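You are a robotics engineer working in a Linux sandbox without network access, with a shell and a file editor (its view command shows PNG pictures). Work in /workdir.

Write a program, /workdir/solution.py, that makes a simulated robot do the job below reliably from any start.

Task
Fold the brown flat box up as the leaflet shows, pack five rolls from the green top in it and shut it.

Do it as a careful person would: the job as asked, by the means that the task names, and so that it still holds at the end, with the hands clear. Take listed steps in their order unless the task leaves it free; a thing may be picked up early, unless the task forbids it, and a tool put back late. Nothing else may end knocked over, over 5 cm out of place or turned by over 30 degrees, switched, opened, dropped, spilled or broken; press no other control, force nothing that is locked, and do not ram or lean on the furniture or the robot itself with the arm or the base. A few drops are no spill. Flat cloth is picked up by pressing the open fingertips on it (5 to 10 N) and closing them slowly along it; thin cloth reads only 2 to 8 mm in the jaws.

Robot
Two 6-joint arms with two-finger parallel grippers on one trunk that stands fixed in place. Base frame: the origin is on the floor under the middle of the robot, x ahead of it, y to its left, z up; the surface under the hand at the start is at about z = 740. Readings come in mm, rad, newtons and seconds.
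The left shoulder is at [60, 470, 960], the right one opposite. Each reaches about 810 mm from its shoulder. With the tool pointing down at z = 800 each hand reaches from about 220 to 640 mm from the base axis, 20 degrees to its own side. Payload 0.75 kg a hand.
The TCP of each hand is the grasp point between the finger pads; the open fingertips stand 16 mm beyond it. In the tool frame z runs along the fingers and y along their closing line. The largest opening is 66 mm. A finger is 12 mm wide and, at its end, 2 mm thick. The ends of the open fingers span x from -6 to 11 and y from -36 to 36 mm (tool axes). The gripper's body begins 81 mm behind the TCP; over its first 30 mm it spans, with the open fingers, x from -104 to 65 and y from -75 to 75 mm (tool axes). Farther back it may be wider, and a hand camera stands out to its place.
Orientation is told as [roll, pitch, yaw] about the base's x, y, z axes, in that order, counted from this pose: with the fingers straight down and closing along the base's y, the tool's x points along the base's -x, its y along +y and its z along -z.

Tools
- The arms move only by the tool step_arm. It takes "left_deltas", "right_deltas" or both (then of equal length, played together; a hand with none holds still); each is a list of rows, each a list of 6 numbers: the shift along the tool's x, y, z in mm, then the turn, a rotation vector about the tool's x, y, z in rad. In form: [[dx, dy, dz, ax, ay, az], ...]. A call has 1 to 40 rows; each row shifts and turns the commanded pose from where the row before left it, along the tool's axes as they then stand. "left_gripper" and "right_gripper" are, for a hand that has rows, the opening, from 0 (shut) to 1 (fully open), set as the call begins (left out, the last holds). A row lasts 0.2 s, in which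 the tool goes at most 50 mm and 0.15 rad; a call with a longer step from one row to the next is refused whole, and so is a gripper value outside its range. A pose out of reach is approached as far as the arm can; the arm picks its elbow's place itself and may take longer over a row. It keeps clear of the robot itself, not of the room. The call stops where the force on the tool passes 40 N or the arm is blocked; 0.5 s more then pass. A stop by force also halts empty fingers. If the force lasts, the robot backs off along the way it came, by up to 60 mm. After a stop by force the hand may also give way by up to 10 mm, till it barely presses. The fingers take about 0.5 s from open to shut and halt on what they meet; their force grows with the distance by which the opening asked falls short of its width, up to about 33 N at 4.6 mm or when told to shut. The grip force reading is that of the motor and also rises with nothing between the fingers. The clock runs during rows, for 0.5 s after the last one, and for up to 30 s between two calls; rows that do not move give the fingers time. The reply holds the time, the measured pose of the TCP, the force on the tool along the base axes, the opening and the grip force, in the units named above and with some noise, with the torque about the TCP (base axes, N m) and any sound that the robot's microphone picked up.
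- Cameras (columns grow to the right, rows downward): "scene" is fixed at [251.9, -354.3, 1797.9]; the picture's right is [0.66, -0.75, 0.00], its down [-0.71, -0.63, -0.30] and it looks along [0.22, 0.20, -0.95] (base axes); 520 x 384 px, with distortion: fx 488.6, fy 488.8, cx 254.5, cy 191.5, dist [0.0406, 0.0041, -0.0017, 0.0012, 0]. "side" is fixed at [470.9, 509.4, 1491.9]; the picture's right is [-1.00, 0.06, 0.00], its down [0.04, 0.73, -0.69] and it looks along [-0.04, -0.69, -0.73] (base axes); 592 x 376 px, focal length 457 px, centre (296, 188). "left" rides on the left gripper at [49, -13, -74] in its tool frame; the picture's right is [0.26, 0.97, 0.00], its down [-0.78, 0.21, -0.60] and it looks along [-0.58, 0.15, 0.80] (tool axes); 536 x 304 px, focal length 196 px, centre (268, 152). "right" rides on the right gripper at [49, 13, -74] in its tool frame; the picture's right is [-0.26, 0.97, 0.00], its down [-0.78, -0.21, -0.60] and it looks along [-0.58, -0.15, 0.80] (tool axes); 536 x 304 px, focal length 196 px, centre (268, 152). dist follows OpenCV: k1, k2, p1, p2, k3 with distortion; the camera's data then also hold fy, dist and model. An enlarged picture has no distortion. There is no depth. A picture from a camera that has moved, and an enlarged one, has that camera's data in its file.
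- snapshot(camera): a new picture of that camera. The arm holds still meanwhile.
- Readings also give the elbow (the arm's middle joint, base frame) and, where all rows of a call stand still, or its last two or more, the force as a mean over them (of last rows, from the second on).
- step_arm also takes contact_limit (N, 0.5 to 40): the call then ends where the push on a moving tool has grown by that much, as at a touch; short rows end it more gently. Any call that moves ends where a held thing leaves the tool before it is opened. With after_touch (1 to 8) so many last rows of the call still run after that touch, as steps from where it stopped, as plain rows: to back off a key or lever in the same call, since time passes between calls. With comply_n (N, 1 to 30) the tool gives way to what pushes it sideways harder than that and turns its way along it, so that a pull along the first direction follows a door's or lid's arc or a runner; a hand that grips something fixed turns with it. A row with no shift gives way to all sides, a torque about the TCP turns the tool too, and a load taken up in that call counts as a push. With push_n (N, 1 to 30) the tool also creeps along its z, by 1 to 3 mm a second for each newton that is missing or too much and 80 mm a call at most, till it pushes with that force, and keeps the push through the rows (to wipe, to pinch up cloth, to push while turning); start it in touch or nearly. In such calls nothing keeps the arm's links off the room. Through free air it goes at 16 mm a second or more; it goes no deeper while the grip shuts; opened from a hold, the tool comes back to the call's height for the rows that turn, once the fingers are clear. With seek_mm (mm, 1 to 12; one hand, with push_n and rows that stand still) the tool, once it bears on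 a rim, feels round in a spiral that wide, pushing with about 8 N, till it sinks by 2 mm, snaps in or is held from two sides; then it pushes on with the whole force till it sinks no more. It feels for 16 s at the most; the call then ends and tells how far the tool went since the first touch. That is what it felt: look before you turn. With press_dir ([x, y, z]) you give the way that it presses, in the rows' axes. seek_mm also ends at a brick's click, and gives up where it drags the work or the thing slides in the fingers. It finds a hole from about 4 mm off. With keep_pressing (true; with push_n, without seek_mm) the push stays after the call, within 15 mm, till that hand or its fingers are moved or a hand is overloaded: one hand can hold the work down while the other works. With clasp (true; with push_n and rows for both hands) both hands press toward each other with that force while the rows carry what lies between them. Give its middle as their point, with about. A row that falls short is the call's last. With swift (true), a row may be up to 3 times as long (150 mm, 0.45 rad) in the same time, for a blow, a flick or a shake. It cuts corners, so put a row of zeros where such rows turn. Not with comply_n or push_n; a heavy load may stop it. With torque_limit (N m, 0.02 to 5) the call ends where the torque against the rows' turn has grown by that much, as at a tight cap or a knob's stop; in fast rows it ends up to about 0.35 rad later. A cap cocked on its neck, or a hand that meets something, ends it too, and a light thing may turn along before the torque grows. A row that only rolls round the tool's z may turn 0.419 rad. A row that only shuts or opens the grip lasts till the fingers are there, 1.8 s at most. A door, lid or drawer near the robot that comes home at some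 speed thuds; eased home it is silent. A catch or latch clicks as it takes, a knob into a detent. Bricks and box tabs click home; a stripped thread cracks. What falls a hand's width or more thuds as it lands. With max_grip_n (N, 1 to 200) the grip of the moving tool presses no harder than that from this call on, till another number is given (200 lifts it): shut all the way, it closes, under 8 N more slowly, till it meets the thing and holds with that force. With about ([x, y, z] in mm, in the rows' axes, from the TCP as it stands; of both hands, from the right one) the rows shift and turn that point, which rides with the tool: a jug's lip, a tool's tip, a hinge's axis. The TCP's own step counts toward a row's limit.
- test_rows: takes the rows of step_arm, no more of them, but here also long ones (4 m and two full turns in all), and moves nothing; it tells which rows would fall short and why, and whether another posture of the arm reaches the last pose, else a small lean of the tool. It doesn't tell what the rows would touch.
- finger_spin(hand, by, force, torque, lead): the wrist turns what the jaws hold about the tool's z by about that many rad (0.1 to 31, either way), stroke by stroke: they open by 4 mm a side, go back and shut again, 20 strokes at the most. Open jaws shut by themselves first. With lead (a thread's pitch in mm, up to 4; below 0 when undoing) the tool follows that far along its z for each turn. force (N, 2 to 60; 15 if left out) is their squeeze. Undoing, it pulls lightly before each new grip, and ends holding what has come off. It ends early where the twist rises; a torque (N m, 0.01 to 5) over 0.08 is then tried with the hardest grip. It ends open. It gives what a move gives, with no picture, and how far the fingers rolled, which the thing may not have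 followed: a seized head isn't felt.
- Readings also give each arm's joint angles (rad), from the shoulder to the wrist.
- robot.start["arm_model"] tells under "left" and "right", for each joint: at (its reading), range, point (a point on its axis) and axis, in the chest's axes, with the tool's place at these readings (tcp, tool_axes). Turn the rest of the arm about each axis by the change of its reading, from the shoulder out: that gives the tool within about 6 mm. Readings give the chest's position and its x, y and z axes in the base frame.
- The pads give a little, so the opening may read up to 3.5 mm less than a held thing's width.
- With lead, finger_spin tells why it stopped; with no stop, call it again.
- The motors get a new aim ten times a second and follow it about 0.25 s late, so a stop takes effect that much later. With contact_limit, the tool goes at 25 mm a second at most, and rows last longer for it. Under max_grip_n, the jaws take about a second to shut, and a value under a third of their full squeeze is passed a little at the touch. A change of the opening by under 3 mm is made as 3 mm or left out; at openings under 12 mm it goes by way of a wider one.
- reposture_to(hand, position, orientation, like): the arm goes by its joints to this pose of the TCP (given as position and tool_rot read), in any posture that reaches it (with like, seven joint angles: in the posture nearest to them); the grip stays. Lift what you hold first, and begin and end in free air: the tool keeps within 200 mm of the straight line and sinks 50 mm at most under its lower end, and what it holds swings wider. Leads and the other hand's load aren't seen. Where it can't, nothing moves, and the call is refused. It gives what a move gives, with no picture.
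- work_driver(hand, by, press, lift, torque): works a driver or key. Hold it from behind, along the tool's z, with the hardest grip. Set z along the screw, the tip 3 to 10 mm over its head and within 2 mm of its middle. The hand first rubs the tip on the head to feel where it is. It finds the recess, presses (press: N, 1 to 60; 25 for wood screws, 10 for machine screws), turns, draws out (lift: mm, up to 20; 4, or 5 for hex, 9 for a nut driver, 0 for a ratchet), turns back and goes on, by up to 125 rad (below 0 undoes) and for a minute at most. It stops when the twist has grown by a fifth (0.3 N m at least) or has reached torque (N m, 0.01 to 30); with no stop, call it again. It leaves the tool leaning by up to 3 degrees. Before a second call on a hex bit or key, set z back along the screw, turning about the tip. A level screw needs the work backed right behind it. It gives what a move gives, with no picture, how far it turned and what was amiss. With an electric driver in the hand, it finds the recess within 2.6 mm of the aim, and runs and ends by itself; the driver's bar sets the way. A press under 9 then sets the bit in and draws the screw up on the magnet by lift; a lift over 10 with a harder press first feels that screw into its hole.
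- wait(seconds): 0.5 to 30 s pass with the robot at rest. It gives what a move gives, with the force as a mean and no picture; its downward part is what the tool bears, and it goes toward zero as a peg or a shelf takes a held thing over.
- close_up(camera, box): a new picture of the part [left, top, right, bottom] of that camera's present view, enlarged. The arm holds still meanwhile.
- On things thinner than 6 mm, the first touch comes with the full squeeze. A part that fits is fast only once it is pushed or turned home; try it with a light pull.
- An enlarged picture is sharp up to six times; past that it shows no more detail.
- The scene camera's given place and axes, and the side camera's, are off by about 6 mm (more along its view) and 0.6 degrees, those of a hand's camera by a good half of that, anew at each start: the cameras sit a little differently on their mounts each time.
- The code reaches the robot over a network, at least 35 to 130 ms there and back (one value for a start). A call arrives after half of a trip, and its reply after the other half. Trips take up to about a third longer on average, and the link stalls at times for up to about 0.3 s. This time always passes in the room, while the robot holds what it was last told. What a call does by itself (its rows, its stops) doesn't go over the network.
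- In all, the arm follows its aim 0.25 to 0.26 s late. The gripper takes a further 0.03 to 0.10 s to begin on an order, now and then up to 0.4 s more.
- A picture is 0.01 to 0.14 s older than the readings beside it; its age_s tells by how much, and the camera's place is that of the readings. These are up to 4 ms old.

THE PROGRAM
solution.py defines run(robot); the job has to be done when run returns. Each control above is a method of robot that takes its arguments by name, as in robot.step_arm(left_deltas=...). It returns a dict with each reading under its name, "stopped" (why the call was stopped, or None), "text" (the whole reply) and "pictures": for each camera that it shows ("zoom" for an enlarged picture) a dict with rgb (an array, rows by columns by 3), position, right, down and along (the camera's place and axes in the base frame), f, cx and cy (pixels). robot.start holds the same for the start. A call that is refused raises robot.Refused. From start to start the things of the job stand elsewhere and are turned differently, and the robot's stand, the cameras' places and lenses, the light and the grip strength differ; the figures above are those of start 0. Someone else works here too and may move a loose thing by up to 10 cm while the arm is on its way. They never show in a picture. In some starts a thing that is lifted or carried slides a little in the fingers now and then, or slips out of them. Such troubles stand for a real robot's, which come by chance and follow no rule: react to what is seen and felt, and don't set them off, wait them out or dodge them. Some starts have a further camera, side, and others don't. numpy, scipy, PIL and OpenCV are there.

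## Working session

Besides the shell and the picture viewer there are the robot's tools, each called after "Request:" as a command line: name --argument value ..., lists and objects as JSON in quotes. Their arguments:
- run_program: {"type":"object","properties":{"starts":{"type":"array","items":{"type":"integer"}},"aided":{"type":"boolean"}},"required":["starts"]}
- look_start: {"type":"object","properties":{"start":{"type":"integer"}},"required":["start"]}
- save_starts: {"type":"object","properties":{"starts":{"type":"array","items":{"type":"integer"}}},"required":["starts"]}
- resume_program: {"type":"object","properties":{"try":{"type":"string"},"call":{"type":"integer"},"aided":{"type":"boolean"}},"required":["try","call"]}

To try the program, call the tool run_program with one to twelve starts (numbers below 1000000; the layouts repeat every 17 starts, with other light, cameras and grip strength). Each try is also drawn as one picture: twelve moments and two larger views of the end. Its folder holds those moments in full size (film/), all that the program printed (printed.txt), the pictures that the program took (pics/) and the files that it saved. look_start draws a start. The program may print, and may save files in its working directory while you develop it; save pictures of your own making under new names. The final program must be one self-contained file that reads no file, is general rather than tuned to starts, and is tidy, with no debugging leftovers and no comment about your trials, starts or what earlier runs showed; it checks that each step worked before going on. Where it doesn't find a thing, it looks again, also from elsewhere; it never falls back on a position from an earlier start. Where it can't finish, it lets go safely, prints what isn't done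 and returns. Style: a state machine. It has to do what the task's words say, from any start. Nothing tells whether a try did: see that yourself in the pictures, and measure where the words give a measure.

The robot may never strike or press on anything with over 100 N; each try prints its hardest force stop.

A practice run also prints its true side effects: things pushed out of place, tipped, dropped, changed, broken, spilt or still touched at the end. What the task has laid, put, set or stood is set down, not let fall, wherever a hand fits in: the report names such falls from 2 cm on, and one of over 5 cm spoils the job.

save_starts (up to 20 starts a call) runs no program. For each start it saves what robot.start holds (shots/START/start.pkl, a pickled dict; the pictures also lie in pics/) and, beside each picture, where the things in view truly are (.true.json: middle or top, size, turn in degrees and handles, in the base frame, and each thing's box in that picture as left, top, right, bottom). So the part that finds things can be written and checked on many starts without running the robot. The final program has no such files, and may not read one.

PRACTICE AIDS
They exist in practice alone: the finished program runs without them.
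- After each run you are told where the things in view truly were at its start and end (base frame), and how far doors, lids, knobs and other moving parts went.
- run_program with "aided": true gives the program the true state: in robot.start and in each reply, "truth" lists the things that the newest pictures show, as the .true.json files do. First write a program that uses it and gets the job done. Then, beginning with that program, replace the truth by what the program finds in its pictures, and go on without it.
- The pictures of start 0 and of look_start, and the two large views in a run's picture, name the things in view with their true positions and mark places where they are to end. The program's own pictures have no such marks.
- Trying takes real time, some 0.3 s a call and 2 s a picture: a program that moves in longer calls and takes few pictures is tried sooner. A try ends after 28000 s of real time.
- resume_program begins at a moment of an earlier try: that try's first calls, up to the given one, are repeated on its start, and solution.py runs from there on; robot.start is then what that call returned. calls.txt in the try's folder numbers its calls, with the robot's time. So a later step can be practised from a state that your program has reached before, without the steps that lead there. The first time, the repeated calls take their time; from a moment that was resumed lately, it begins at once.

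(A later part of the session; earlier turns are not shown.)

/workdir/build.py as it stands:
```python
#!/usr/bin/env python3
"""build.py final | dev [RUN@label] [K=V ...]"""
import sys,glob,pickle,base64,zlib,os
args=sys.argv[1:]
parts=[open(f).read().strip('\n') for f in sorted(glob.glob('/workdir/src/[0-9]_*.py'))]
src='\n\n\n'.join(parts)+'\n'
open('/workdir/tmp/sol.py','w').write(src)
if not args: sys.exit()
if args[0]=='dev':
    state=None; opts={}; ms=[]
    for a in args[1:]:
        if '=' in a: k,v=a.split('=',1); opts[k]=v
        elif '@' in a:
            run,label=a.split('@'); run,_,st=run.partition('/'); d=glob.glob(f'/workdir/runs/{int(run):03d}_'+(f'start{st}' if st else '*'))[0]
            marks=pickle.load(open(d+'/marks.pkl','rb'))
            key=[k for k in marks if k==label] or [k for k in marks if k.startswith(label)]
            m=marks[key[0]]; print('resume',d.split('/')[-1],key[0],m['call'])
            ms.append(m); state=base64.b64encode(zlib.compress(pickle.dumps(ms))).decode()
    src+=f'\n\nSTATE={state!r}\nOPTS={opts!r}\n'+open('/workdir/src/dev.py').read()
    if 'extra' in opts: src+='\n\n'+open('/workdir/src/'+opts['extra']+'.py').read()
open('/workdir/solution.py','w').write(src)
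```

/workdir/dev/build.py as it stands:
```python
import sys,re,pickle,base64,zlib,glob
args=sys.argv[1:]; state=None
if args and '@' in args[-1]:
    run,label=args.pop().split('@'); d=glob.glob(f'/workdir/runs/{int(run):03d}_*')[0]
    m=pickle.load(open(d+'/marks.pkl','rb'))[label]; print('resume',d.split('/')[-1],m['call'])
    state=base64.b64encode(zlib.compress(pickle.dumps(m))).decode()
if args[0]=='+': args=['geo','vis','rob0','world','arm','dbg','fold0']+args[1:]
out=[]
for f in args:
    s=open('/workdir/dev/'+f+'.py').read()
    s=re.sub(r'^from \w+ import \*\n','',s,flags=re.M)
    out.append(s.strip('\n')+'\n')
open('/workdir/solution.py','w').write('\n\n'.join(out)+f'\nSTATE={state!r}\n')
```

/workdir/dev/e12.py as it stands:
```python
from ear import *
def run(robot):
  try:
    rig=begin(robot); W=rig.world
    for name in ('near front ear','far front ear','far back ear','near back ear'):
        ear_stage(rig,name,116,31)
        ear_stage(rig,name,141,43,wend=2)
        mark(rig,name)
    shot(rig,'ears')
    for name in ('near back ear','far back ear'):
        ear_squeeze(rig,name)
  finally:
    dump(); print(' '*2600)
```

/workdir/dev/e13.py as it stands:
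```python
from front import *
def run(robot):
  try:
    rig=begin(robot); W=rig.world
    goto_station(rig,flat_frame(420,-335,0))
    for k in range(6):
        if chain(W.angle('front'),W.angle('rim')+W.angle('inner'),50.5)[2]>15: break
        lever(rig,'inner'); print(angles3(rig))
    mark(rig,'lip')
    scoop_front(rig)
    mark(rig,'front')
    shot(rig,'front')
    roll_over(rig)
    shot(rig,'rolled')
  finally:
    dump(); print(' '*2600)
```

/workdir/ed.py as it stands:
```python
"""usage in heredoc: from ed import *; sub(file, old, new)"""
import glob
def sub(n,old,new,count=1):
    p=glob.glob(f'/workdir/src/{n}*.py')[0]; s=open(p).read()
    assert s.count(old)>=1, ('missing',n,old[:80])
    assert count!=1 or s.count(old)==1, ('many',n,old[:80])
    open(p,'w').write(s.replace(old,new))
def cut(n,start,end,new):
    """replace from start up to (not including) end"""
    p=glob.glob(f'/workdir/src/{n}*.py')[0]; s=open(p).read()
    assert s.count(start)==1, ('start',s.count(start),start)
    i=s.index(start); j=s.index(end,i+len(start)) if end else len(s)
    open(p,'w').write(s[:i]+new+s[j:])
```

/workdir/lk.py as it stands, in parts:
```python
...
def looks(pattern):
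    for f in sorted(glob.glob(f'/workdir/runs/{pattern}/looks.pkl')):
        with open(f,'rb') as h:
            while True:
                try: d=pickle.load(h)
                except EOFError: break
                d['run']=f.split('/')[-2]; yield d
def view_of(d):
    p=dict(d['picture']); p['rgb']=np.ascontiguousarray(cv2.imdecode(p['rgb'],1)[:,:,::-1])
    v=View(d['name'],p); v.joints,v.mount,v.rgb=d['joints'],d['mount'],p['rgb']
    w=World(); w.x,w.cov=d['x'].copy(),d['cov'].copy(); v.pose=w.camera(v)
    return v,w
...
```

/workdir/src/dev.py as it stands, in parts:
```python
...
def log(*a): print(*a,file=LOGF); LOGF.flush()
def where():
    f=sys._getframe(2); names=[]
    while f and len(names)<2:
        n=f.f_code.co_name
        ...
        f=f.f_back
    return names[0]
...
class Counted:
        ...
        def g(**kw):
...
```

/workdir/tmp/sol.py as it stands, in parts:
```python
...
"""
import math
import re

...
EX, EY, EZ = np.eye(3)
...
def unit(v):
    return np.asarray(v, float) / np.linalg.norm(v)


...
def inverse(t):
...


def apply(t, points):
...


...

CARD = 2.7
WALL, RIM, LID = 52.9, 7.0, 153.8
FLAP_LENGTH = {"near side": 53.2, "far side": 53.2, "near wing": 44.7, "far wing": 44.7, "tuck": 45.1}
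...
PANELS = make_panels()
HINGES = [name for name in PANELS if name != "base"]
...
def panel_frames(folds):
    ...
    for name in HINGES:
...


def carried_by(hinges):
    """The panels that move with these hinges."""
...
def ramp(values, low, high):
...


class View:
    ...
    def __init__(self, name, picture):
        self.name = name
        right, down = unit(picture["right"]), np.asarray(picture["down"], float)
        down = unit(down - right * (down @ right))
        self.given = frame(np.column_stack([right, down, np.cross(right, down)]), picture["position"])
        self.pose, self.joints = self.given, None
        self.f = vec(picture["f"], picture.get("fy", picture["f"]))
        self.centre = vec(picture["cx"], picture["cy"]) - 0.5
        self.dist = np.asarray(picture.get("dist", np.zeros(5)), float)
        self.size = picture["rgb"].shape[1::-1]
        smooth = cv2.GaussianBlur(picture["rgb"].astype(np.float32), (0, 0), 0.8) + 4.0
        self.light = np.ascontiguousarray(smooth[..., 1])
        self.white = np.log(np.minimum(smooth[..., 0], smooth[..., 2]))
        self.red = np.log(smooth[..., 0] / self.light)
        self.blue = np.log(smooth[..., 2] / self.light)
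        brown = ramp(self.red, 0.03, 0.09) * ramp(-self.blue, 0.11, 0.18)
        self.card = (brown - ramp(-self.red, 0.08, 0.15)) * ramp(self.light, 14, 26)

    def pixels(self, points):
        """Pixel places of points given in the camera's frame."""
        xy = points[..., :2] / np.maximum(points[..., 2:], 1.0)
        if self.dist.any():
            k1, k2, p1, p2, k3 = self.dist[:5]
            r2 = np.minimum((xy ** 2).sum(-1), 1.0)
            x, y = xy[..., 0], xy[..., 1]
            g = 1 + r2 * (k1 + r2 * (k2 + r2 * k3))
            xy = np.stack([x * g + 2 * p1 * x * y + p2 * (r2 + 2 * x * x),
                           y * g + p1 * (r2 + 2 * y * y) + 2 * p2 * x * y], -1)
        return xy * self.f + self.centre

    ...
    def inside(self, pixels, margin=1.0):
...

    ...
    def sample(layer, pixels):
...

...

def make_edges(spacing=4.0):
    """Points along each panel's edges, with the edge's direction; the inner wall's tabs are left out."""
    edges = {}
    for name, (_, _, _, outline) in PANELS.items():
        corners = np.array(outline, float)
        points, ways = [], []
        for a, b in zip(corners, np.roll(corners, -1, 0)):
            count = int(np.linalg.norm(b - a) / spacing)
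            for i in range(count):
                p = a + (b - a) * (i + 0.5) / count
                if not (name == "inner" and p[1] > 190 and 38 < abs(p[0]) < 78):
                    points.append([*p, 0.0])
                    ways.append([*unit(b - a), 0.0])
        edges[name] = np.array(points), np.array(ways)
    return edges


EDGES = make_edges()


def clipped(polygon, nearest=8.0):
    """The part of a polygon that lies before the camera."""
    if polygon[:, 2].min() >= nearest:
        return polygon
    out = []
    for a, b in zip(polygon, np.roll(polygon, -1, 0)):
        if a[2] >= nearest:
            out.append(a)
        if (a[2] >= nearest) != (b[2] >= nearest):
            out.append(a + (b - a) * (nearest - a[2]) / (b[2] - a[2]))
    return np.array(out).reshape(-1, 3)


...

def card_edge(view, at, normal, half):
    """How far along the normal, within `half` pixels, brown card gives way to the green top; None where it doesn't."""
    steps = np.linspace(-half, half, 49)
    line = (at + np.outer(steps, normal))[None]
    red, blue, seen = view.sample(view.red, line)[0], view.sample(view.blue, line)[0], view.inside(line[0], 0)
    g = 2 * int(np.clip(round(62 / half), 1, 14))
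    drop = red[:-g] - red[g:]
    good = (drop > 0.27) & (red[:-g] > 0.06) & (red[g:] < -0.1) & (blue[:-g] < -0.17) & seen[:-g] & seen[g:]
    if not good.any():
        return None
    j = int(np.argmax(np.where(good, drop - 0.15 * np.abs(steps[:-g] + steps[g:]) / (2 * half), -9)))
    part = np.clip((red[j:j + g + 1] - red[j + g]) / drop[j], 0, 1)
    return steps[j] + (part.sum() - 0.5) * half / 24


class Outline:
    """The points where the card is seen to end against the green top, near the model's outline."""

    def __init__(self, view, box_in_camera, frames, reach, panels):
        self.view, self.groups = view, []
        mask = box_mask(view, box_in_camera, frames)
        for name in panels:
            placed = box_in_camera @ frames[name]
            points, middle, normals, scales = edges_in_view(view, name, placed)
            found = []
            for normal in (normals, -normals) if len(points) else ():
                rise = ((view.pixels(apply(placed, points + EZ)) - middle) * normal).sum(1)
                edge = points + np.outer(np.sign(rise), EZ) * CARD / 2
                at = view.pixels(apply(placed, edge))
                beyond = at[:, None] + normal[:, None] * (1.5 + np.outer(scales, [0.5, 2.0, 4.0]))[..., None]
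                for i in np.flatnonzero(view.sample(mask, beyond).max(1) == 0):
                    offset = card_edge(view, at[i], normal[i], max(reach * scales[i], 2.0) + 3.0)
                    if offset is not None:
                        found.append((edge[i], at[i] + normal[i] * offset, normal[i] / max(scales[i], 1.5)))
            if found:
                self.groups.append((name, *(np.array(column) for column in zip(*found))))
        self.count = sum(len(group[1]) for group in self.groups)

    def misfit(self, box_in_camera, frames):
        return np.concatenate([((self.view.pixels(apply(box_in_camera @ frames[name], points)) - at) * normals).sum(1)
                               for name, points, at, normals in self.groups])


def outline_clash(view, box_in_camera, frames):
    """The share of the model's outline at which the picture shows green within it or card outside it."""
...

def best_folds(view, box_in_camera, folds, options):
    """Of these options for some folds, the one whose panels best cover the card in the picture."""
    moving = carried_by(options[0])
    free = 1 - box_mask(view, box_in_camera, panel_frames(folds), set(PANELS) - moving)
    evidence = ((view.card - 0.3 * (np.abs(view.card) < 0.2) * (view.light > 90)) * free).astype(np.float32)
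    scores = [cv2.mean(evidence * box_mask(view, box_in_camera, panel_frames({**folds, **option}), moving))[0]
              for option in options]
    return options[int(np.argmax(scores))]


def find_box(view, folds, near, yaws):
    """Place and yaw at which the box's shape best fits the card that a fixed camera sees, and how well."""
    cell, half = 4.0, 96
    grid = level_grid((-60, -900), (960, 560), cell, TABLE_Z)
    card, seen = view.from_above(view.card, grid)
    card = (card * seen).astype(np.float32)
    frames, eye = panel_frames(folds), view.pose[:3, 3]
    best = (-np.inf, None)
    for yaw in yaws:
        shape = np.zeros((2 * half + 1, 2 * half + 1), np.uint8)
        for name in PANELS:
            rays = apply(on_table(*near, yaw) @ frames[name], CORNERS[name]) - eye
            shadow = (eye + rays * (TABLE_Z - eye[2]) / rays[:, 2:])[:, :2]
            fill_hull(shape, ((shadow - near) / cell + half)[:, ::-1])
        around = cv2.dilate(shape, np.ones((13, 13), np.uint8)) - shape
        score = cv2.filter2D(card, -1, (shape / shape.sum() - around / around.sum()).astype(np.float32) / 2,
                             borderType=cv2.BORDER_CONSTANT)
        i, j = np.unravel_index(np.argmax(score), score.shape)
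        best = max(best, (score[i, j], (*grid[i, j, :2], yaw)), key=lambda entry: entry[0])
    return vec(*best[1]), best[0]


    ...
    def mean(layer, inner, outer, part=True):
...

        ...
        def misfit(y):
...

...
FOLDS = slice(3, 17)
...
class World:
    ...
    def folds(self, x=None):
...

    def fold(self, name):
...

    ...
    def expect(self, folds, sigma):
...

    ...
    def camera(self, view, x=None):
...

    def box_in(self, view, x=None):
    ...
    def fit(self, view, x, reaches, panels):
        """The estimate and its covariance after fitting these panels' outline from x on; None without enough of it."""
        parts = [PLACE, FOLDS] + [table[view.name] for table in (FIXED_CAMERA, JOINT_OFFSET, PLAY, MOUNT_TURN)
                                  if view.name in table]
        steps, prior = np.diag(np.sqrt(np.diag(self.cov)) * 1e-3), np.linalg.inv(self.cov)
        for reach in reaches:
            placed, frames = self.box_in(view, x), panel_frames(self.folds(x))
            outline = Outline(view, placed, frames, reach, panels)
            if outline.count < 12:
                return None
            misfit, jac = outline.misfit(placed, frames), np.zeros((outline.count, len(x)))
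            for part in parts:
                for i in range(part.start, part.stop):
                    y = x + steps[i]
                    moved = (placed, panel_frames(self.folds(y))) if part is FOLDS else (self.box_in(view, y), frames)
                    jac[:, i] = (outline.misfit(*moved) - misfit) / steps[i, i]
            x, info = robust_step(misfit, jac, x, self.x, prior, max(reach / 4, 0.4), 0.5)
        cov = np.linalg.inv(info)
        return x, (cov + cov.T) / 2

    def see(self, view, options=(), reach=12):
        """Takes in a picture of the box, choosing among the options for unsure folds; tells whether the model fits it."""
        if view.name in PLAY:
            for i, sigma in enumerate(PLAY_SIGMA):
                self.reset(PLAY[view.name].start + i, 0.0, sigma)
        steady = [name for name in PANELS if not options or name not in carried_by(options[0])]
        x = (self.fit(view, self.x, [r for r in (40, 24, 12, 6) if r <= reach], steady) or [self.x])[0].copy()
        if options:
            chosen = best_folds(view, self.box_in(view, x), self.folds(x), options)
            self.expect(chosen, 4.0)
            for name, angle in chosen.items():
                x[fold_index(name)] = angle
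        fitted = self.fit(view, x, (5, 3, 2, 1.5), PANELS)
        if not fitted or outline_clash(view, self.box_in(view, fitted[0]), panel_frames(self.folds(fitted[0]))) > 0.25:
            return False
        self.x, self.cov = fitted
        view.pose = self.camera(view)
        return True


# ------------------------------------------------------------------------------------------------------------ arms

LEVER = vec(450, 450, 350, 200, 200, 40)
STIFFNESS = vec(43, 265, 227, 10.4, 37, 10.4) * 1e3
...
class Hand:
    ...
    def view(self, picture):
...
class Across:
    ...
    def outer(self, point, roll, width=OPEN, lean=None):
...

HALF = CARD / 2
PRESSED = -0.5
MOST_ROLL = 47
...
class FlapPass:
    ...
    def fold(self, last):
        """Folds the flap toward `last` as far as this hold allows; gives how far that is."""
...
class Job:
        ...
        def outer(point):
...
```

View /workdir/tmp/m.png

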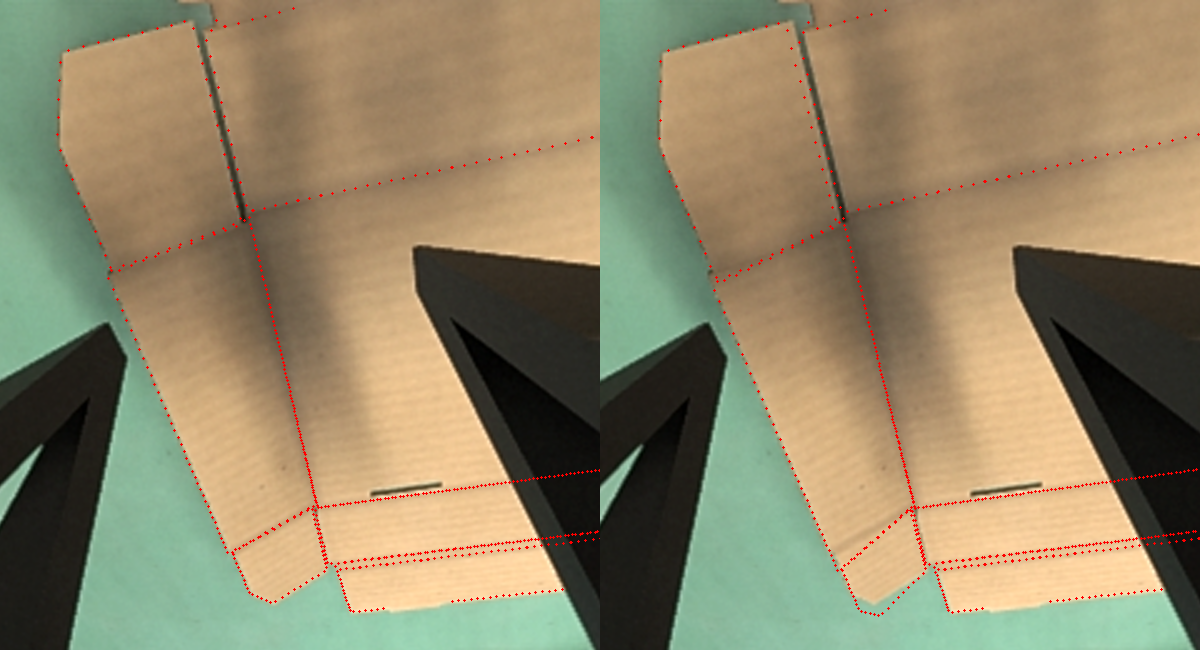

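```bash
cd /workdir; sed -n 60,75p dev/ear.py; sed -n 30,60p dev/two.py; sed -n 1,26p dev/e28.py; grep -ln "ear_stage\|ear_squeeze\|sweep" dev/e*.py; tail -12 dev/e12.py; tail -12 dev/e13.py
```

```text
        return frame(R,mid-R@vec(TIP_X,0,TIP_Z))
    B=W.box()
    s=min((1,-1),key=lambda s:max(abs(A.joints(B@pose(t,s))[5]) for t in (th0,180)))
    print('EARSQ',name,round(th0))
    top=A.pose.copy(); top[2,3]=max(top[2,3],840)
    r0=r; r=min(r,25/sin((180-th0)/2)-12*0.8)
    rig.move(h,[top,B@pose(th0,s,85),B@pose(th0,s,66)],66,max_grip_n=200); relook(rig); B=W.box()
    rig.move(h,B@pose(th0,s,62),settle=1)
    rig.move(h,B@pose(th0,s),step=12,settle=1); say(rig,'down')
    for t in np.linspace(th0,180,6):
        w=2*(r+10)*sin((180-t)/2)
        rig.move(h,B@pose(t,s),w,step=6,free=False,max_grip_n=20); say(rig,f't{t:.0f} w{w:.0f}')
    rig.move(h,B@pose(100,s),66,free=False); say(rig,'open')
    rig.move(h,B@pose(100,s,75),free=False); say(rig,'up'); sync(rig)
        T=hand_at(p,az,tilt,spin)
        if np.linalg.norm(apply(shift(0,0,80)@T,vec(0,0,-HAND))-SHOULDER[A.hand])<590: return T
def move_roll(rig,hand,p,q):
    use(hand); A=rig.arms[h]; T=grasp_pose(A,vec(*p[:2],TABLE_Z+19)); G=frame(turn(EZ*(math.atan2(*(vec(*q,0)-SHOULDER[h])[1::-1])-math.atan2(*(T[:3,3]-SHOULDER[h])[1::-1])))@T[:3,:3],(*q,TABLE_Z+20))
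    T=T@shift(-TIP_X,0,-6*(T[2,2]>-0.95))
    travel(rig,shift(0,0,30)@T,66,z=840,settle=1,max_grip_n=200); rig.move(h,T,step=15,settle=1); rig.grip(h,0); print('roll w',A.width)
    rig.move(h,[shift(0,0,80)@T,shift(0,0,80)@G,G],settle=1); rig.grip(h,66,rows=1); rig.move(h,shift(0,0,70)@G)
def pin(rig,hand,u,v,toward,tilt=30,P=24):
    use(hand); A=rig.arms[h]; B=rig.world.box()
    def T(z):
        t=hand_at((0,0,0),toward,tilt,180); return B@frame(t[:3,:3],vec(u,v,z)-t[:3,:3]@vec(-2.1,0,TIP_Z))
    travel(rig,T(90),50,max_grip_n=200); rig.move(h,T(10),step=25,settle=1)
    rig.send(h,A.commands([T(2)],4,0.1)+A.commands([T(1)],0.3,0.1,P)); say(rig,'pinned',h)
    return T
def unpin(rig,hand,T):
    use(hand); A=rig.arms[h]
    rig.send(h,A.commands([T(5)],2,0.1)+A.commands([T(110)],30,0.1))
def two_tips(H,a,b,s):
    """outer fingertip at a, inner at b"""
    d=a-b; w=np.linalg.norm(d)
    return jaws(H,b,math.degrees(math.atan2(d[2],d[0])),w,s),w
def front_job(rig):
    W=rig.world; T=pin(rig,'right',0,-35,90)
    use('left'); A=rig.arms[h]; lip=W.angle('rim')+W.angle('inner'); H=place(rig,'front'); s=best_sign(A,H)
    def outer(p,a,w=66): return jaws(H,p-w*xz(a),a,w,s)
    travel(rig,outer(vec(110,0,40),-35),66); relook(rig); H=place(rig,'front')
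    rig.move(h,[outer(vec(80,0,12),-35),outer(vec(62,0,3),-35)],step=12,settle=2); tell(rig,'near '+angles3(rig),H,s,'front')
    rig.move(h,outer(vec(56,0,0),-35),step=4,free=False,press=3,at=s*33); tell(rig,'down '+angles3(rig),H,s,'front')
    def on_wall(b): return outer(np.interp(b,(0,25,92),(48,48,48))*xz(b)+1.35*xz(b-90)+vec(0,0,1.5),np.interp(b,(0,45),(-35,-40)))
    for bs in ((0,),(5,10,20,30,45),(55,65,75,85,96)):
        rig.move(h,[on_wall(b) for b in bs],step=4,free=False); tell(rig,f'b{bs[-1]} '+angles3(rig),H,s,'front')
from lid import *
def sweep_ear(rig,name,end=168,r=45):
    use('right'); W=rig.world; A=rig.arms[h]; th=W.angle(name); O,X,Y=corner(name); B=W.box()
    way=lambda g:cos(g)*X+sin(g)*Y
    def pose(t,z=38,off=0):
        p=O+r*way(t)+(11+off)*way(t-90); return B@hand_at((p[0],p[1],z),90,20)@shift(-TIP_X,0,-TIP_Z)
    travel(rig,pose(th,70,12),0,z=830,max_grip_n=200); relook(rig); B=W.box()
    rig.move(h,pose(th,off=10),step=15,settle=1); say(rig,'down')
    for ts in ((th,80,95,110),(125,140),(150,160),(end,),(end+6,)):
        rig.move(h,[pose(t) for t in ts],step=8,free=False); say(rig,f't{ts[-1]}')
    rig.move(h,[pose(t) for t in (150,130,110,90,70)]+[pose(70,80)],step=15,free=False); say(rig,'up'); sync(rig)
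dev/e12.py
dev/e28.py
dev/ear.py
def run(robot):
  try:
    rig=begin(robot); W=rig.world
    for name in ('near front ear','far front ear','far back ear','near back ear'):
        ear_stage(rig,name,116,31)
        ear_stage(rig,name,141,43,wend=2)
        mark(rig,name)
    shot(rig,'ears')
    for name in ('near back ear','far back ear'):
        ear_squeeze(rig,name)
  finally:
    dump(); print(' '*2600)
    goto_station(rig,flat_frame(420,-335,0))
    for k in range(6):
        if chain(W.angle('front'),W.angle('rim')+W.angle('inner'),50.5)[2]>15: break
        lever(rig,'inner'); print(angles3(rig))
    mark(rig,'lip')
    scoop_front(rig)
    mark(rig,'front')
    shot(rig,'front')
    roll_over(rig)
    shot(rig,'rolled')
  finally:
    dump(); print(' '*2600)
```

```bash
cd /workdir; grep -l "EARSQ" runs/*/*.txt; grep -l "^EAR " runs/*/*.txt; f=$(grep -l "^EAR " runs/*/*.txt | tail -1); grep -v "^ *$" $f | cut -c1-170 | head -75
```

```text
runs/025_start2/printed.txt
runs/023_start2/printed.txt
runs/024_start2/printed.txt
runs/025_start2/printed.txt
EAR near front ear -1 g0 -51 [27. 12.]
down: in -1,0.5 out 65,4 a3 w66.1 g0 F0,22 th=-0.6 box 431 -335 3
t29 g-22 w64: in -3,0.5 out 63,6 a5 w66.1 g0 F-3,22 th=21.1 box 431 -335 3
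t58 g-3 w46: in 1,0.3 out 46,4 a5 w45.2 g0 F3,21 th=55.1 box 430 -333 2
t87 g11 w23: in 1,0.7 out 23,3 a5 w22.0 g0 F10,8 th=88.6 box 429 -332 2
t116 g26 w3: in 1,0.5 out 5,1 a5 w4.6 g0 F11,7 th=114.9 box 429 -332 2
t94 g15 w17: in -5,0.4 out 13,2 a4 w17.5 g3 F-12,22 th=95.6 box 427 -336 2
t60 g-2 w48: in -6,0.4 out 42,4 a4 w48.6 g3 F-13,25 th=60.2 box 429 -335 4
294 up: tips[-78.2  65.7  70.8][-79.9 113.4  74.8] w47.9 g0.1 F[-3. -2. -8.] FFE=-1 FS=79 NBE=-1 NFE=57 NS=78 429 -334 742 4 0
EAR near front ear 57 g0 -11 [37. 11.]
down: in -0,-0.1 out 64,4 a3 w63.8 g0 F1,25 th=57.2 box 429 -334 4
t78 g10 w51: in 0,0.5 out 52,5 a5 w52.1 g0 F8,5 th=78.0 box 429 -332 4
t99 g30 w36: in 1,0.7 out 37,4 a5 w36.1 g0 F11,7 th=100.1 box 429 -331 4
t120 g41 w18: in 1,0.6 out 19,2 a5 w17.5 g0 F13,6 th=121.6 box 429 -331 4
t141 g51 w2: in -5,0.7 out 5,2 a5 w10.3 g1 F6,6 th=131.3 box 426 -335 4
t119 g40 w19: in -8,0.4 out 12,2 a4 w20.1 g4 F-15,24 th=116.3 box 422 -338 5
t96 g28 w39: in -7,0.4 out 32,3 a4 w39.1 g3 F-17,24 th=94.8 box 423 -337 5
t74 g6 w56: in -6,0.1 out 51,4 a4 w57.0 g3 F-13,24 th=71.9 box 424 -337 6
311 up: tips[-78.2  44.2  71.1][-72.2  99.9  76. ] w56.2 g0.1 F[-2. -2. -8.] FFE=-1 FS=79 NBE=-1 NFE=72 NS=72 425 -337 741 6 0
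MARK near front ear 220
EAR far front ear -1 g0 -51 [27. 12.]
down: in -1,-0.6 out 63,3 a3 w64.2 g0 F10,22 th=-0.8 box 425 -337 6
t28 g-22 w63: in -1,-0.0 out 63,6 a5 w64.2 g0 F9,7 th=17.1 box 425 -337 6
t58 g-3 w45: in 2,-0.0 out 46,4 a5 w44.8 g0 F8,4 th=44.5 box 424 -339 8
t87 g11 w22: in 5,0.0 out 26,2 a5 w21.7 g0 F5,4 th=81.9 box 424 -338 8
t116 g26 w3: in 4,-0.3 out 7,-0 a5 w2.7 g1 F7,20 th=110.1 box 426 -341 10
t94 g15 w16: in -0,-0.1 out 15,1 a5 w15.6 g0 F2,7 th=90.0 box 428 -344 10
t60 g-2 w47: in -9,0.1 out 38,4 a4 w47.1 g2 F-8,14 th=54.9 box 430 -349 9
328 up: tips[79.5 64.5 71.2][ 81.6 111.   75.1] w46.7 g0.0 F[-2. -1. -8.] FBE=-1 FFE=55 FS=78 NFE=72 NS=72 429 -349 742 9 0
EAR far front ear 55 g0 -15 [33. 11.]
down: in 1,-0.8 out 64,3 a4 w63.8 g0 F4,22 th=54.9 box 430 -349 9
t76 g7 w50: in 3,0.0 out 51,5 a6 w49.0 g0 F2,4 th=76.8 box 429 -348 9
t98 g28 w36: in 5,0.1 out 41,3 a5 w36.5 g0 F0,5 th=95.7 box 429 -347 9
t119 g40 w18: in 6,-0.9 out 24,1 a5 w17.5 g0 F12,22 th=117.4 box 428 -348 10
t141 g51 w2: in 4,-0.6 out 11,0 a6 w6.5 g0 F12,22 th=131.6 box 430 -348 10
t119 g40 w18: in -1,-0.1 out 18,1 a5 w18.6 g0 F-8,4 th=116.3 box 434 -350 10
t96 g26 w38: in -3,-0.1 out 34,3 a5 w38.0 g1 F-6,5 th=94.1 box 435 -352 9
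t74 g4 w54: in -2,0.1 out 51,5 a5 w54.0 g1 F-4,6 th=69.6 box 434 -353 9
345 up: tips[80.4 44.1 73.2][76.2 97.7 77.7] w54.0 g0.2 F[-3. -0. -7.] FBE=-1 FFE=67 FS=75 NFE=71 NS=72 435 -354 742 9 0
MARK far front ear 246
EAR far back ear -1 g0 -56 [22. 12.]
down: in 1,-1.2 out 64,3 a4 w63.8 g0 F7,19 th=-0.7 box 435 -354 9
t28 g-27 w61: in -1,-0.3 out 60,5 a5 w60.8 g0 F4,5 th=12.6 box 435 -354 9
t58 g-3 w46: in 2,-0.4 out 48,4 a5 w46.0 g0 F3,4 th=48.3 box 435 -355 9
t87 g11 w22: in 7,-0.8 out 28,1 a5 w21.7 g0 F7,16 th=81.9 box 435 -355 8
t116 g26 w3: in 6,-0.5 out 8,-0 a5 w2.3 g1 F9,18 th=112.2 box 435 -354 7
t94 g15 w15: in 1,-0.2 out 17,1 a5 w15.6 g0 F-4,6 th=91.4 box 437 -349 7
t60 g-2 w48: in -5,-0.4 out 43,4 a5 w47.9 g1 F-3,6 th=55.3 box 435 -347 8
362 up: tips[  80.1 -111.6   75.4][ 78.5 -63.9  71.4] w47.9 g0.1 F[-3.  0. -7.] FBE=55 FFE=67 FS=78 NBE=-1 NS=72 433 -348 741 8 0
EAR far back ear 55 g0 -14 [34. 11.]
down: in 1,-0.8 out 65,3 a3 w63.5 g0 F1,18 th=55.2 box 433 -348 8
t77 g7 w51: in 3,-0.1 out 54,5 a5 w51.3 g0 F-1,4 th=76.4 box 432 -350 8
t98 g29 w36: in 6,-0.6 out 42,3 a5 w36.1 g0 F9,15 th=97.7 box 432 -350 7
t120 g40 w18: in 7,-0.6 out 24,1 a6 w16.7 g0 F13,18 th=121.3 box 430 -352 7
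t141 g51 w2: in 4,-0.8 out 12,0 a6 w8.0 g0 F17,19 th=133.3 box 432 -350 7
t119 g40 w18: in 0,-0.1 out 19,1 a5 w19.0 g1 F-11,4 th=118.8 box 435 -347 7
t96 g27 w38: in -2,-0.2 out 36,3 a5 w38.4 g1 F-6,4 th=95.3 box 435 -344 8
t74 g5 w55: in -3,-0.3 out 53,5 a5 w55.9 g1 F-5,5 th=70.7 box 434 -343 8
378 up: tips[  74.1 -100.5   77.1][ 79.4 -45.5  72.4] w55.5 g0.1 F[-3. -0. -6.] FBE=69 FFE=66 FS=74 NBE=-1 NS=72 431 -344 742 8 0
MARK far back ear 272
EAR near back ear -1 g0 -60 [19. 11.]
down: in 0,-0.1 out 64,3 a3 w64.2 g0 F-0,16 th=-0.7 box 431 -344 8
t28 g-31 w63: in 1,0.1 out 65,6 a5 w64.2 g0 F3,14 th=12.5 box 431 -344 8
t58 g-3 w46: in 5,0.0 out 51,4 a5 w45.6 g0 F6,19 th=50.6 box 429 -347 8
t87 g11 w22: in 7,-0.1 out 28,2 a5 w20.9 g0 F9,24 th=84.9 box 429 -349 9
t116 g26 w3: in -1,0.2 out 4,1 a5 w5.3 g0 F6,6 th=107.1 box 426 -340 10
t94 g15 w16: in -6,-0.1 out 12,1 a4 w17.1 g2 F-8,19 th=90.8 box 424 -336 9
t60 g-2 w48: in -4,0.0 out 44,4 a5 w48.6 g2 F-6,13 th=53.6 box 428 -338 8
396 up: tips[ -81.8 -112.6   73.7][-79.8 -64.5  69.6] w48.3 g0.0 F[-2.  1. -8.] FBE=68 FS=74 NBE=53 NFE=71 NS=78 428 -340 741 8 0
EAR near back ear 53 g0 -18 [31. 11.]
down: in -0,0.1 out 64,3 a3 w64.2 g1 F-2,16 th=52.5 box 428 -340 8
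t75 g4 w52: in 4,-0.1 out 56,5 a5 w52.8 g0 F4,19 th=73.7 box 426 -344 8
t97 g26 w37: in 5,0.2 out 41,3 a5 w35.7 g0 F4,20 th=96.8 box 426 -345 8
t119 g40 w19: in 2,0.5 out 20,2 a5 w18.6 g0 F10,8 th=117.6 box 425 -342 9
t141 g51 w2: in 1,0.6 out 6,1 a5 w5.3 g0 F11,7 th=133.1 box 424 -341 9
```

```bash
cd /workdir; grep -A14 "EARSQ" runs/025_start2/printed.txt | cut -c1-170 | head -34; sed -n 60,100p dev/two.py | cut -c1-220
```

```text
EARSQ near back ear 67
419 down: tips[ -85.3 -100.1   24.4][-120.2  -44.9   14. ] w66.1 g0.2 F[-2. -1. -8.] FBE=68 FS=74 NBE=67 NFE=70 NS=82 419 -337 741 7 0
420 t67 w51: tips[-88.4 -93.6  24.4][-115.5  -50.9   16.2] w51.3 g0.2 F[-3. -2. -9.] FBE=68 FS=74 NBE=73 NFE=70 NS=83 423 -338 742 7 0
422 t89 w43: tips[-87.8 -83.4  24.6][-116.6  -53.7   16.1] w42.2 g0.3 F[-2. -2. -7.] FBE=68 FS=74 NBE=80 NFE=70 NS=82 427 -331 741 6 0
422 t112 w34: tips[-88.4 -73.2  24.5][-115.3  -54.3   16.6] w33.8 g0.3 F[ 8. -1. -7.] FBE=68 FS=74 NBE=83 NFE=70 NS=81 428 -322 742 5 0
424 t135 w23: tips[-93.5 -64.8  23.1][-114.6  -55.6   16.8] w23.9 g0.0 F[ 9. -0. -6.] FBE=68 FS=74 NBE=79 NFE=70 NS=80 428 -314 741 3 0
424 t157 w12: tips[-101.2  -58.2   21.5][-112.3  -55.9   18.1] w11.8 g0.0 F[10. -1. -6.] FBE=68 NBE=76 NFE=70 NS=80 428 -308 741 2 0
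425 t180 w0: tips[-109.8  -56.1   19.1][-109.8  -56.1   19.1] w0.0 g4.9 F[ 9. -0. -5.] FBE=68 NBE=68 NFE=70 NS=80 428 -307 741 1 0
427 open: tips[-77.8 -86.   28.1][-125.7  -43.8   14. ] w65.4 g0.0 F[-7. -1.  0.] FBE=68 NBE=67 NFE=70 NS=80 435 -301 741 0 0
428 up: tips[-94.5 -88.5  84.8][-142.3  -46.2   70.3] w65.4 g0.0 F[ 8.  1. -5.] FBE=68 NBE=67 NFE=70 NS=80 435 -301 741 0 0
EARSQ far back ear 68
436 down: tips[ 82.3 -98.4  20.5][117.7 -44.3  10.2] w65.4 g0.1 F[12.  2. -7.] FBE=71 FFE=66 FS=74 NBE=67 NS=80 435 -301 742 1 0
438 t68 w51: tips[ 86.9 -91.5  21.8][114.1 -49.2  14.1] w50.9 g0.4 F[20.  3. -5.] FBE=78 FFE=66 FS=76 NBE=67 NS=80 431 -301 742 1 0
439 t90 w43: tips[ 86.6 -81.1  24.5][115.3 -51.8  16.4] w41.8 g0.0 F[15.  2. -6.] FBE=82 FFE=66 FS=76 NBE=66 NS=80 427 -294 742 2 0
440 t113 w34: tips[ 91.7 -72.3  31.2][118.9 -53.7  23.5] w33.8 g0.0 F[-19.  -4.   2.] FBE=79 FFE=66 FS=76 NBE=66 NS=80 427 -287 742 4 0
441 t135 w23: tips[ 93.4 -64.9  21.1][113.6 -56.3  15. ] w22.8 g0.0 F[-13.  -3.   2.] FBE=82 FFE=66 FS=76 NBE=66 NS=80 426 -281 741 5 0
442 t158 w12: tips[100.7 -59.3  18.1][112.2 -57.   14.6] w12.2 g0.0 F[-20.  -4.   2.] FBE=78 FFE=66 FS=76 NBE=66 425 -276 742 7 0
443 t180 w0: tips[109.7 -57.4  14.8][109.7 -57.4  14.8] w0.0 g3.6 F[-13.  -3.   2.] FBE=72 FFE=66 FS=76 NBE=66 425 -274 741 7 0
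445 open: tips[ 78.2 -87.   27.4][126.4 -45.   13.6] w65.4 g0.0 F[20.  4. -5.] FBE=69 FFE=66 FS=78 NBE=66 418 -270 742 7 0
446 up: tips[ 94.2 -86.7  84.5][142.4 -44.7  70.5] w65.4 g0.0 F[-4. -1. -7.] FBE=69 FFE=66 FS=78 NBE=66 418 -270 742 7 0
                                                                                                                                                                          
        rig.move(h,[on_wall(b) for b in bs],step=4,free=False); tell(rig,f'b{bs[-1]} '+angles3(rig),H,s,'front')
    rig.move(h,[on_wall(b) for b in (80,65,50)]+[shift(0,0,0)@H@shift(25,0,0)@inverse(H)@on_wall(45)],step=8,free=False); tell(rig,'off '+angles3(rig),H,s,'front')
    rig.move(h,H@shift(60,0,30)@inverse(H)@on_wall(45)); sync(rig)
    mark(rig,'raised',T=None)
def roll_left(rig,r=33):
    use('left'); W=rig.world; A=rig.arms[h]; b0=W.angle('front'); l0=W.angle('rim')+W.angle('inner')
    H=place(rig,'front')@shift(0,0,0); s=best_sign(A,H); H=H@shift(0,15*np.sign(H[0,1])*-1,0)
    lean=max((-15,15),key=lambda l:jaws(H,(0,0,0),0,0,s,l)[0,2])
    def tip(b,l,off=0):
        rim=min(l-5,88); p=52.9*xz(b)+7*xz(b+rim)+r*xz(b+l)
        return p+(1.35+off)*xz(b+l-90)+3*EX*np.clip((190-b-l)/40,0,1)
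    def pose(p,a,w): return jaws(H,p,a,w,s,lean)
    rig.move(h,[pose(tip(b0,l0,30),-20,66),pose(tip(b0,l0,8),-20,66)],66,step=15,settle=1); tell(rig,'at '+angles3(rig),H,s,'front')
    for path in (((b0,l0),(58,79),(70,90)),((78,94),(86,98))):
        rig.move(h,[pose(tip(b,l),-20,66) for b,l in path],step=4,free=False,settle=1,tolerance=3); tell(rig,f'{path[-1]} '+angles3(rig),H,s,'front')
    for l,a in ((105,-20),(122,-15),(140,-10),(155,-6),(168,-3),(180,0)):
        p=tip(90,l); w=(1.35-p[0])/cos(a)
        rig.move(h,pose(p,a,w),w if l<180 else 0,step=4,twist=0.06,free=False,press=np.interp(l,(100,180),(6,2)),at=-s*w/2,max_grip_n=200); tell(rig,f'l{l:.0f} w{w:.0f} p{p[0]:.0f},{p[2]:.0f} '+angles3(rig),H,s,'front')
    rig.grip(h,40,rows=1); tell(rig,'open '+angles3(rig),H,s,'front'); rig.move(h,shift(0,0,70)@A.pose); tell(rig,'up '+angles3(rig),H,s,'front'); sync(rig)
```

```bash
cd /workdir; python3 - <<'E'
from ed import *
cut(2,"        self.red = np.log(smooth","    def pixels(",'''        red, blue = np.log(smooth[..., 0] / self.light), np.log(smooth[..., 2] / self.light)
        self.tone = red - blue
        self.card = (ramp(red, 0.03, 0.09) * ramp(-blue, 0.11, 0.18) - ramp(-red, 0.08, 0.15)) * ramp(self.light, 14, 26)
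        self.shade = np.log(self.light + 15)

''')
cut(2,"def make_edges(","def clipped(",'''def make_edges(spacing=4.0):
    """Points along each panel's edges, with the edge's direction; the inner wall's tabs are left out."""
    edges = {}
    for name, (_, _, _, outline) in PANELS.items():
        corners = np.array(outline, float)
        points, ways = [], []
        for a, b in zip(corners, np.roll(corners, -1, 0)):
            count = int(np.linalg.norm(b - a) / spacing)
            for i in range(count):
                p = a + (b - a) * (i + 0.5) / count
                if not (name == "inner" and p[1] > 190 and 38 < abs(p[0]) < 78):
                    points.append([*p, 0.0])
                    ways.append([*unit(b - a), 0.0])
        edges[name] = np.array(points), np.array(ways)
    return edges


EDGES = make_edges()


def on_panel(name, points):
    """Which points of a panel's plane lie within its outline."""
    corners = np.array(PANELS[name][3], float)
    sides, to = np.roll(corners, -1, 0) - corners, points[:, None, :2] - corners
    return (sides[:, 0] * to[..., 1] > sides[:, 1] * to[..., 0]).all(1)


''')
cut(2,"def card_edge(","class Outline:",'''def card_edges(view, at, normals, halves):
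    """How far along each normal, within so many pixels, brown card gives way to green or grey; nan where it doesn't."""
    index, rows = np.arange(49), np.arange(len(at))
    steps = np.outer(halves, np.linspace(-1, 1, 49))
    lines = at[:, None] + normals[:, None] * steps[..., None]
    tone, card, light = (view.sample(layer, lines) for layer in (view.tone, view.card, view.light))
    seen = view.inside(lines, 0)
    ahead = index + 2 * np.clip(np.round(62 / halves), 1, 14).astype(int)[:, None]
    beyond = rows[:, None], np.minimum(ahead, 48)
    ground = ((card < -0.3) | ((np.abs(tone) < 0.15) & (light > 60))) & seen
    drop = tone - tone[beyond]
    good = (drop > 0.3) & (card > 0.5) & seen & ground[beyond] & (ahead <= 48)
    j = np.argmax(np.where(good, drop - 0.1 * np.abs(index + ahead - 48) / 24, -9), 1)
    part = np.clip((tone - tone[beyond][rows, j, None]) / np.maximum(drop[rows, j, None], 0.3), 0, 1)
    part = part * ((index >= j[:, None]) & (index <= ahead[rows, j, None]))
    return np.where(good[rows, j], steps[rows, j] + (part.sum(1) - 0.5) * halves / 24, np.nan)


''')
cut(2,"            found = []\n            for normal in (normals, -normals)","        self.count =",'''            for normal in (normals, -normals) if len(points) else ():
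                rise = ((view.pixels(apply(placed, points + EZ)) - middle) * normal).sum(1)
                edge = points + np.outer(np.sign(rise), EZ) * CARD / 2
                at = view.pixels(apply(placed, edge))
                beyond = at[:, None] + normal[:, None] * (1.5 + np.outer(scales, [0.5, 2.0, 4.0]))[..., None]
                free = view.sample(mask, beyond).max(1) == 0
                if free.any():
                    offsets = card_edges(view, at, normal, np.maximum(reach * scales, 2.0) + 3.0)
                    found = free & np.isfinite(offsets)
                    if found.any():
                        self.groups.append((name, edge[found], (at + normal * offsets[:, None])[found],
                                            (normal / np.maximum(scales, 1.5)[:, None])[found]))
''')
cut(2,"def best_folds(","def find_box(",'''def edge_support(view, box_in_camera, frames, panels=PANELS, play=1.0):
    """How much of these panels' edges the picture shows within `play` mm of the model's, less how much it lacks."""
    placed = {name: box_in_camera @ frames[name] for name in PANELS}
    points = np.vstack([apply(placed[name], EDGES[name][0]) for name in panels])
    ways = np.vstack([EDGES[name][1] @ placed[name][:3, :3].T for name in panels])
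    past = np.vstack([apply(placed[name], EDGES[name][0] + 2 * np.cross(EDGES[name][1], EZ)) for name in panels])
    at = view.pixels(points)
    visible = (points[:, 2] > 25) & view.inside(at, 3)
    for name in PANELS:
        into = inverse(placed[name])
        eye, local, onward = into[:3, 3], apply(into, points), apply(into, past)
        behind = local[:, 2] * np.sign(eye[2]) < -1.0
        through = eye + (local - eye) * (eye[2] / np.where(behind, eye[2] - local[:, 2], 1))[:, None]
        visible &= ~(behind & on_panel(name, through)) & ~((np.abs(onward[:, 2]) < 1.2) & on_panel(name, onward))
    if not visible.any():
        return 0.0
    along = (view.pixels(points + ways) - at)[visible]
    length = np.maximum(np.linalg.norm(along, axis=1), 1e-6)
    normals = along[:, ::-1] * (1, -1) / length[:, None]
    halves = (HALF + play) * view.f[0] / points[visible, 2] + 0.5
    lines = at[visible, None] + normals[:, None] * np.outer(halves, np.linspace(-1, 1, 9))[..., None]
    (shade, tone, card), (shade2, tone2, card2) = (
        [view.sample(layer, lines + k * normals[:, None]) for layer in (view.shade, view.tone, view.card)]
        for k in (-1.2, 1.2))
    step = np.maximum(ramp(np.abs(shade - shade2), 0.06, 0.16), ramp(np.abs(tone - tone2), 0.12, 0.3))
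    found = (step * (np.maximum(card, card2) > 0.4) * (np.minimum(shade, shade2) > 3.75)).max(1)
    known = (np.abs(card) > 0.4).all(1) & (np.abs(card2) > 0.4).all(1)
    return float(np.minimum(length, 1) @ (found - 0.7 * known * (1 - found)))


def likely_folds(view, box_in_camera, folds, options, count=4):
    """The few options for some folds, unlike each other, whose edges the picture shows best."""
    moving = carried_by(options[0])
    scores = [edge_support(view, box_in_camera, panel_frames({**folds, **option}), moving, 2.0) for option in options]
    chosen = []
    for index in np.argsort(scores)[::-1]:
        option = options[index]
        if len(chosen) < count and all(max(abs(option[name] - other[name]) for name in option) > 8 for other in chosen):
            chosen.append(option)
    return chosen


''')
sub(1,"CARD = 2.7\n","CARD, HALF = 2.7, 1.35\n")
sub(5,"HALF = CARD / 2\n","")
sub(3,"                for i in range(part.start, part.stop):","                for i in np.flatnonzero(steps.diagonal()[part] > (1e-4 if part is FOLDS else 0)) + part.start:")
cut(3,"        x = (self.fit(view, self.x, [r for r",None,'''        x = (self.fit(view, self.x, [r for r in (40, 24, 12, 6) if r <= reach], steady) or [self.x])[0]
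        trials = []
        for option in likely_folds(view, self.box_in(view, x), self.folds(x), options) if options else [{}]:
            trial, guess = copy.deepcopy(self), x.copy()
            trial.expect(option, 5.0)
            guess[FOLDS] = np.where([name in option for name in HINGES], trial.x[FOLDS], x[FOLDS])
            fitted = trial.fit(view, guess, (8, 4, 2, 1.5), PANELS)
            if fitted:
                seen = view, self.box_in(view, fitted[0]), panel_frames(self.folds(fitted[0]))
                trials.append((edge_support(*seen), outline_clash(*seen), fitted))
        _, clash, fitted = max(trials, key=lambda trial: trial[0], default=(0, 1, None))
        if clash > 0.25:
            return False
        self.x, self.cov = fitted
        view.pose = self.camera(view)
        return True
''')
sub(1,"import math\n","import copy\nimport math\n")
E
./build.py; cat > tmp/t4.py <<'E'
import sys,time; sys.path.insert(0,'/workdir')
from lk import *
pat=sys.argv[1]; mode=sys.argv[2] if len(sys.argv)>2 else 'bad'
n=bad=0; t0=time.time(); rms=[]
for d in looks(pat):
    if d['reach']!=12 or (len(sys.argv)>3 and sys.argv[3] not in d['where']): continue
    v,w=view_of(d); ok=w.see(v,d['options']) or w.see(v,d['options'],40); tr=d['truth']; f=w.folds()
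    errs={k:(round(f[k]),round(tr[k])) for k in HINGES if k in tr and abs(f[k]-tr[k])>4 and (not d['options'] or k in d['options'][0])}
    n+=1; bad+=bool(errs) or not ok
    s=v,w.box_in(v),panel_frames(f)
    if ok:
        o=Outline(*s,2,PANELS); m=o.misfit(*s[1:]); rms.append((np.median(abs(m)),o.count))
    if mode=='all' or errs or not ok: print(d['run'],d['n'],d['where'],ok,f'sup {edge_support(*s):.0f} clash {outline_clash(*s):.2f}',(w.x-d['after'])[:2],errs)
print(n,'looks',bad,'bad',round(time.time()-t0),'s; median misfit, count',np.mean(rms,0)*(100,1))
E
python3 -c "
import sys; sys.path.insert(0,'tmp')
from sol import *
print([n for n in PANELS if not on_panel(n,np.mean(PANELS[n][3],0)[None])[0]])"; python3 tmp/t4.py '06[345]*'
```

```text
[]
065_start1 236 fold_flap:1264 True sup 162 clash 0.02 [-1.   0.3] {'far side': (36, 27)}
065_start1 256 fold_flap:1264 True sup -26 clash 0.25 [-11.3   1.2] {'far side': (68, 42)}
065_start1 302 bring:1230 True sup 225 clash 0.05 [-0.1 -0.1] {'near back ear': (0, 18)}
065_start1 323 sweep_ear:1286 False sup -115 clash 0.90 [0. 0.] {'near back ear': (86, 18)}
065_start7 73 drag:1212 False sup -32 clash 0.89 [0. 0.] {}
065_start7 76 drag:1212 False sup -35 clash 0.88 [0. 0.] {}
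065_start7 79 drag:1212 False sup -30 clash 0.85 [0. 0.] {}
065_start7 82 drag:1212 False sup -29 clash 0.86 [0. 0.] {}
119 looks 8 bad 19 s; median misfit, count [  5.2 159.9]
```

```bash
cd /workdir; cat > tmp/t5.py <<'E'
import sys,time; sys.path.insert(0,'/workdir')
from lk import *
run,n=sys.argv[1].replace('/','_start'),int(sys.argv[2]); reach=int(sys.argv[3]) if len(sys.argv)>3 else 12
for d in looks(run):
    if d['n']!=n or d['reach']!=12: continue
    v,w=view_of(d); options=d['options']; print('prior',w.x[:2],np.sqrt(np.diag(w.cov))[:2],'truth',d['truth'].get('box'),{k:(round(w.fold(k)),d['truth'].get(k)) for k in options[0]})
    steady=[k for k in PANELS if k not in carried_by(options[0])]
    x=(w.fit(v,w.x,[r for r in (40,24,12,6) if r<=reach],steady) or [w.x])[0]; print('steady',x[:2],math.degrees(x[2]))
    if len(options)<40: print([(*o.values(),round(edge_support(v,w.box_in(v,x),panel_frames({**w.folds(x),**o}),carried_by(o),2.0))) for o in options])
    for o in likely_folds(v,w.box_in(v,x),w.folds(x),options):
        t=copy.deepcopy(w); t.expect(o,5); g=x.copy(); g[FOLDS]=np.where([k in o for k in HINGES],t.x[FOLDS],x[FOLDS]); f=t.fit(v,g,(8,4,2,1.5),PANELS)
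        if f: s=v,w.box_in(v,f[0]),panel_frames(w.folds(f[0])); print(o,'->',{k:round(w.folds(f[0])[k]) for k in o},f[0][:2],round(edge_support(*s)),round(outline_clash(*s),2))
    break
E
python3 tmp/t5.py 065/1 236; python3 tmp/t5.py 065/1 256;  python3 tmp/t5.py 065/1 256 40
```

```text
prior [ 403.6 -118.8] [8.1 8.1] truth (396.0, -115.0, 741.0, -2.0, 0) {'far side': (28, 27.3)}
steady [ 397.3 -118.3] 0.11747189938030121
[(0, 14), (3, 2), (6, -5), (9, -9), (12, -9), (15, -10), (18, -14), (21, -15), (24, -14), (27, -17), (30, -13), (33, -13), (36, -13), (39, -28), (42, -18), (45, -6), (48, 3), (51, 10), (54, 9), (57, 9), (60, 4), (63, -26), (66, -59), (69, -69), (72, -69), (75, -68), (78, -68), (81, -67), (84, -65), (87, -62), (90, -62), (93, -59), (96, -53), (99, -34)]
{'far side': 0} -> {'far side': 19} [ 390.7 -118.5] 160 0.02
{'far side': 51} -> {'far side': 34} [ 391.6 -118.7] 163 0.02
{'far side': 60} -> {'far side': 39} [ 392.1 -118.9] 127 0.02
{'far side': 9} -> {'far side': 26} [ 390.7 -118.5] 162 0.02
prior [ 391.  -117.8] [8.1 8.1] truth (370.0, -113.0, 741.0, -3.0, 0) {'far side': (78, 42.0)}
steady [ 391.  -117.2] -3.437840987830393
[(0, -44), (3, -46), (6, -44), (9, -45), (12, -46), (15, -46), (18, -45), (21, -46), (24, -46), (27, -46), (30, -45), (33, -46), (36, -46), (39, -67), (42, -66), (45, -65), (48, -65), (51, -65), (54, -67), (57, -64), (60, -70), (63, -70), (66, -69), (69, -69), (72, -68), (75, -39), (78, 9), (81, 14), (84, 15), (87, -17), (90, -53), (93, -61), (96, -61), (99, -56)]
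{'far side': 84} -> {'far side': 75} [ 384.6 -117. ] -28 0.25
{'far side': 75} -> {'far side': 69} [ 379.7 -116.8] -26 0.24
{'far side': 6} -> {'far side': 6} [ 390.9 -116.7] -78 0.84
{'far side': 18} -> {'far side': 18} [ 390.8 -116.7] -79 0.84
prior [ 391.  -117.8] [8.1 8.1] truth (370.0, -113.0, 741.0, -3.0, 0) {'far side': (78, 42.0)}
steady [ 373.1 -117.2] -0.6148108459723627
[(0, -38), (3, -41), (6, -41), (9, -42), (12, -44), (15, -45), (18, -46), (21, -47), (24, -45), (27, -43), (30, -40), (33, -38), (36, -35), (39, -50), (42, -43), (45, -39), (48, -32), (51, -21), (54, -6), (57, 9), (60, 13), (63, 9), (66, -15), (69, -44), (72, -58), (75, -66), (78, -66), (81, -65), (84, -65), (87, -64), (90, -62), (93, -59), (96, -45), (99, -32)]
{'far side': 60} -> {'far side': 44} [ 366.1 -116.1] 149 0.02
{'far side': 51} -> {'far side': 43} [ 365.8 -116. ] 149 0.02
{'far side': 99} -> {'far side': 100} [ 369.  -115.7] 20 0.79
{'far side': 36} -> {'far side': 42} [ 365.5 -115.9] 148 0.02
```

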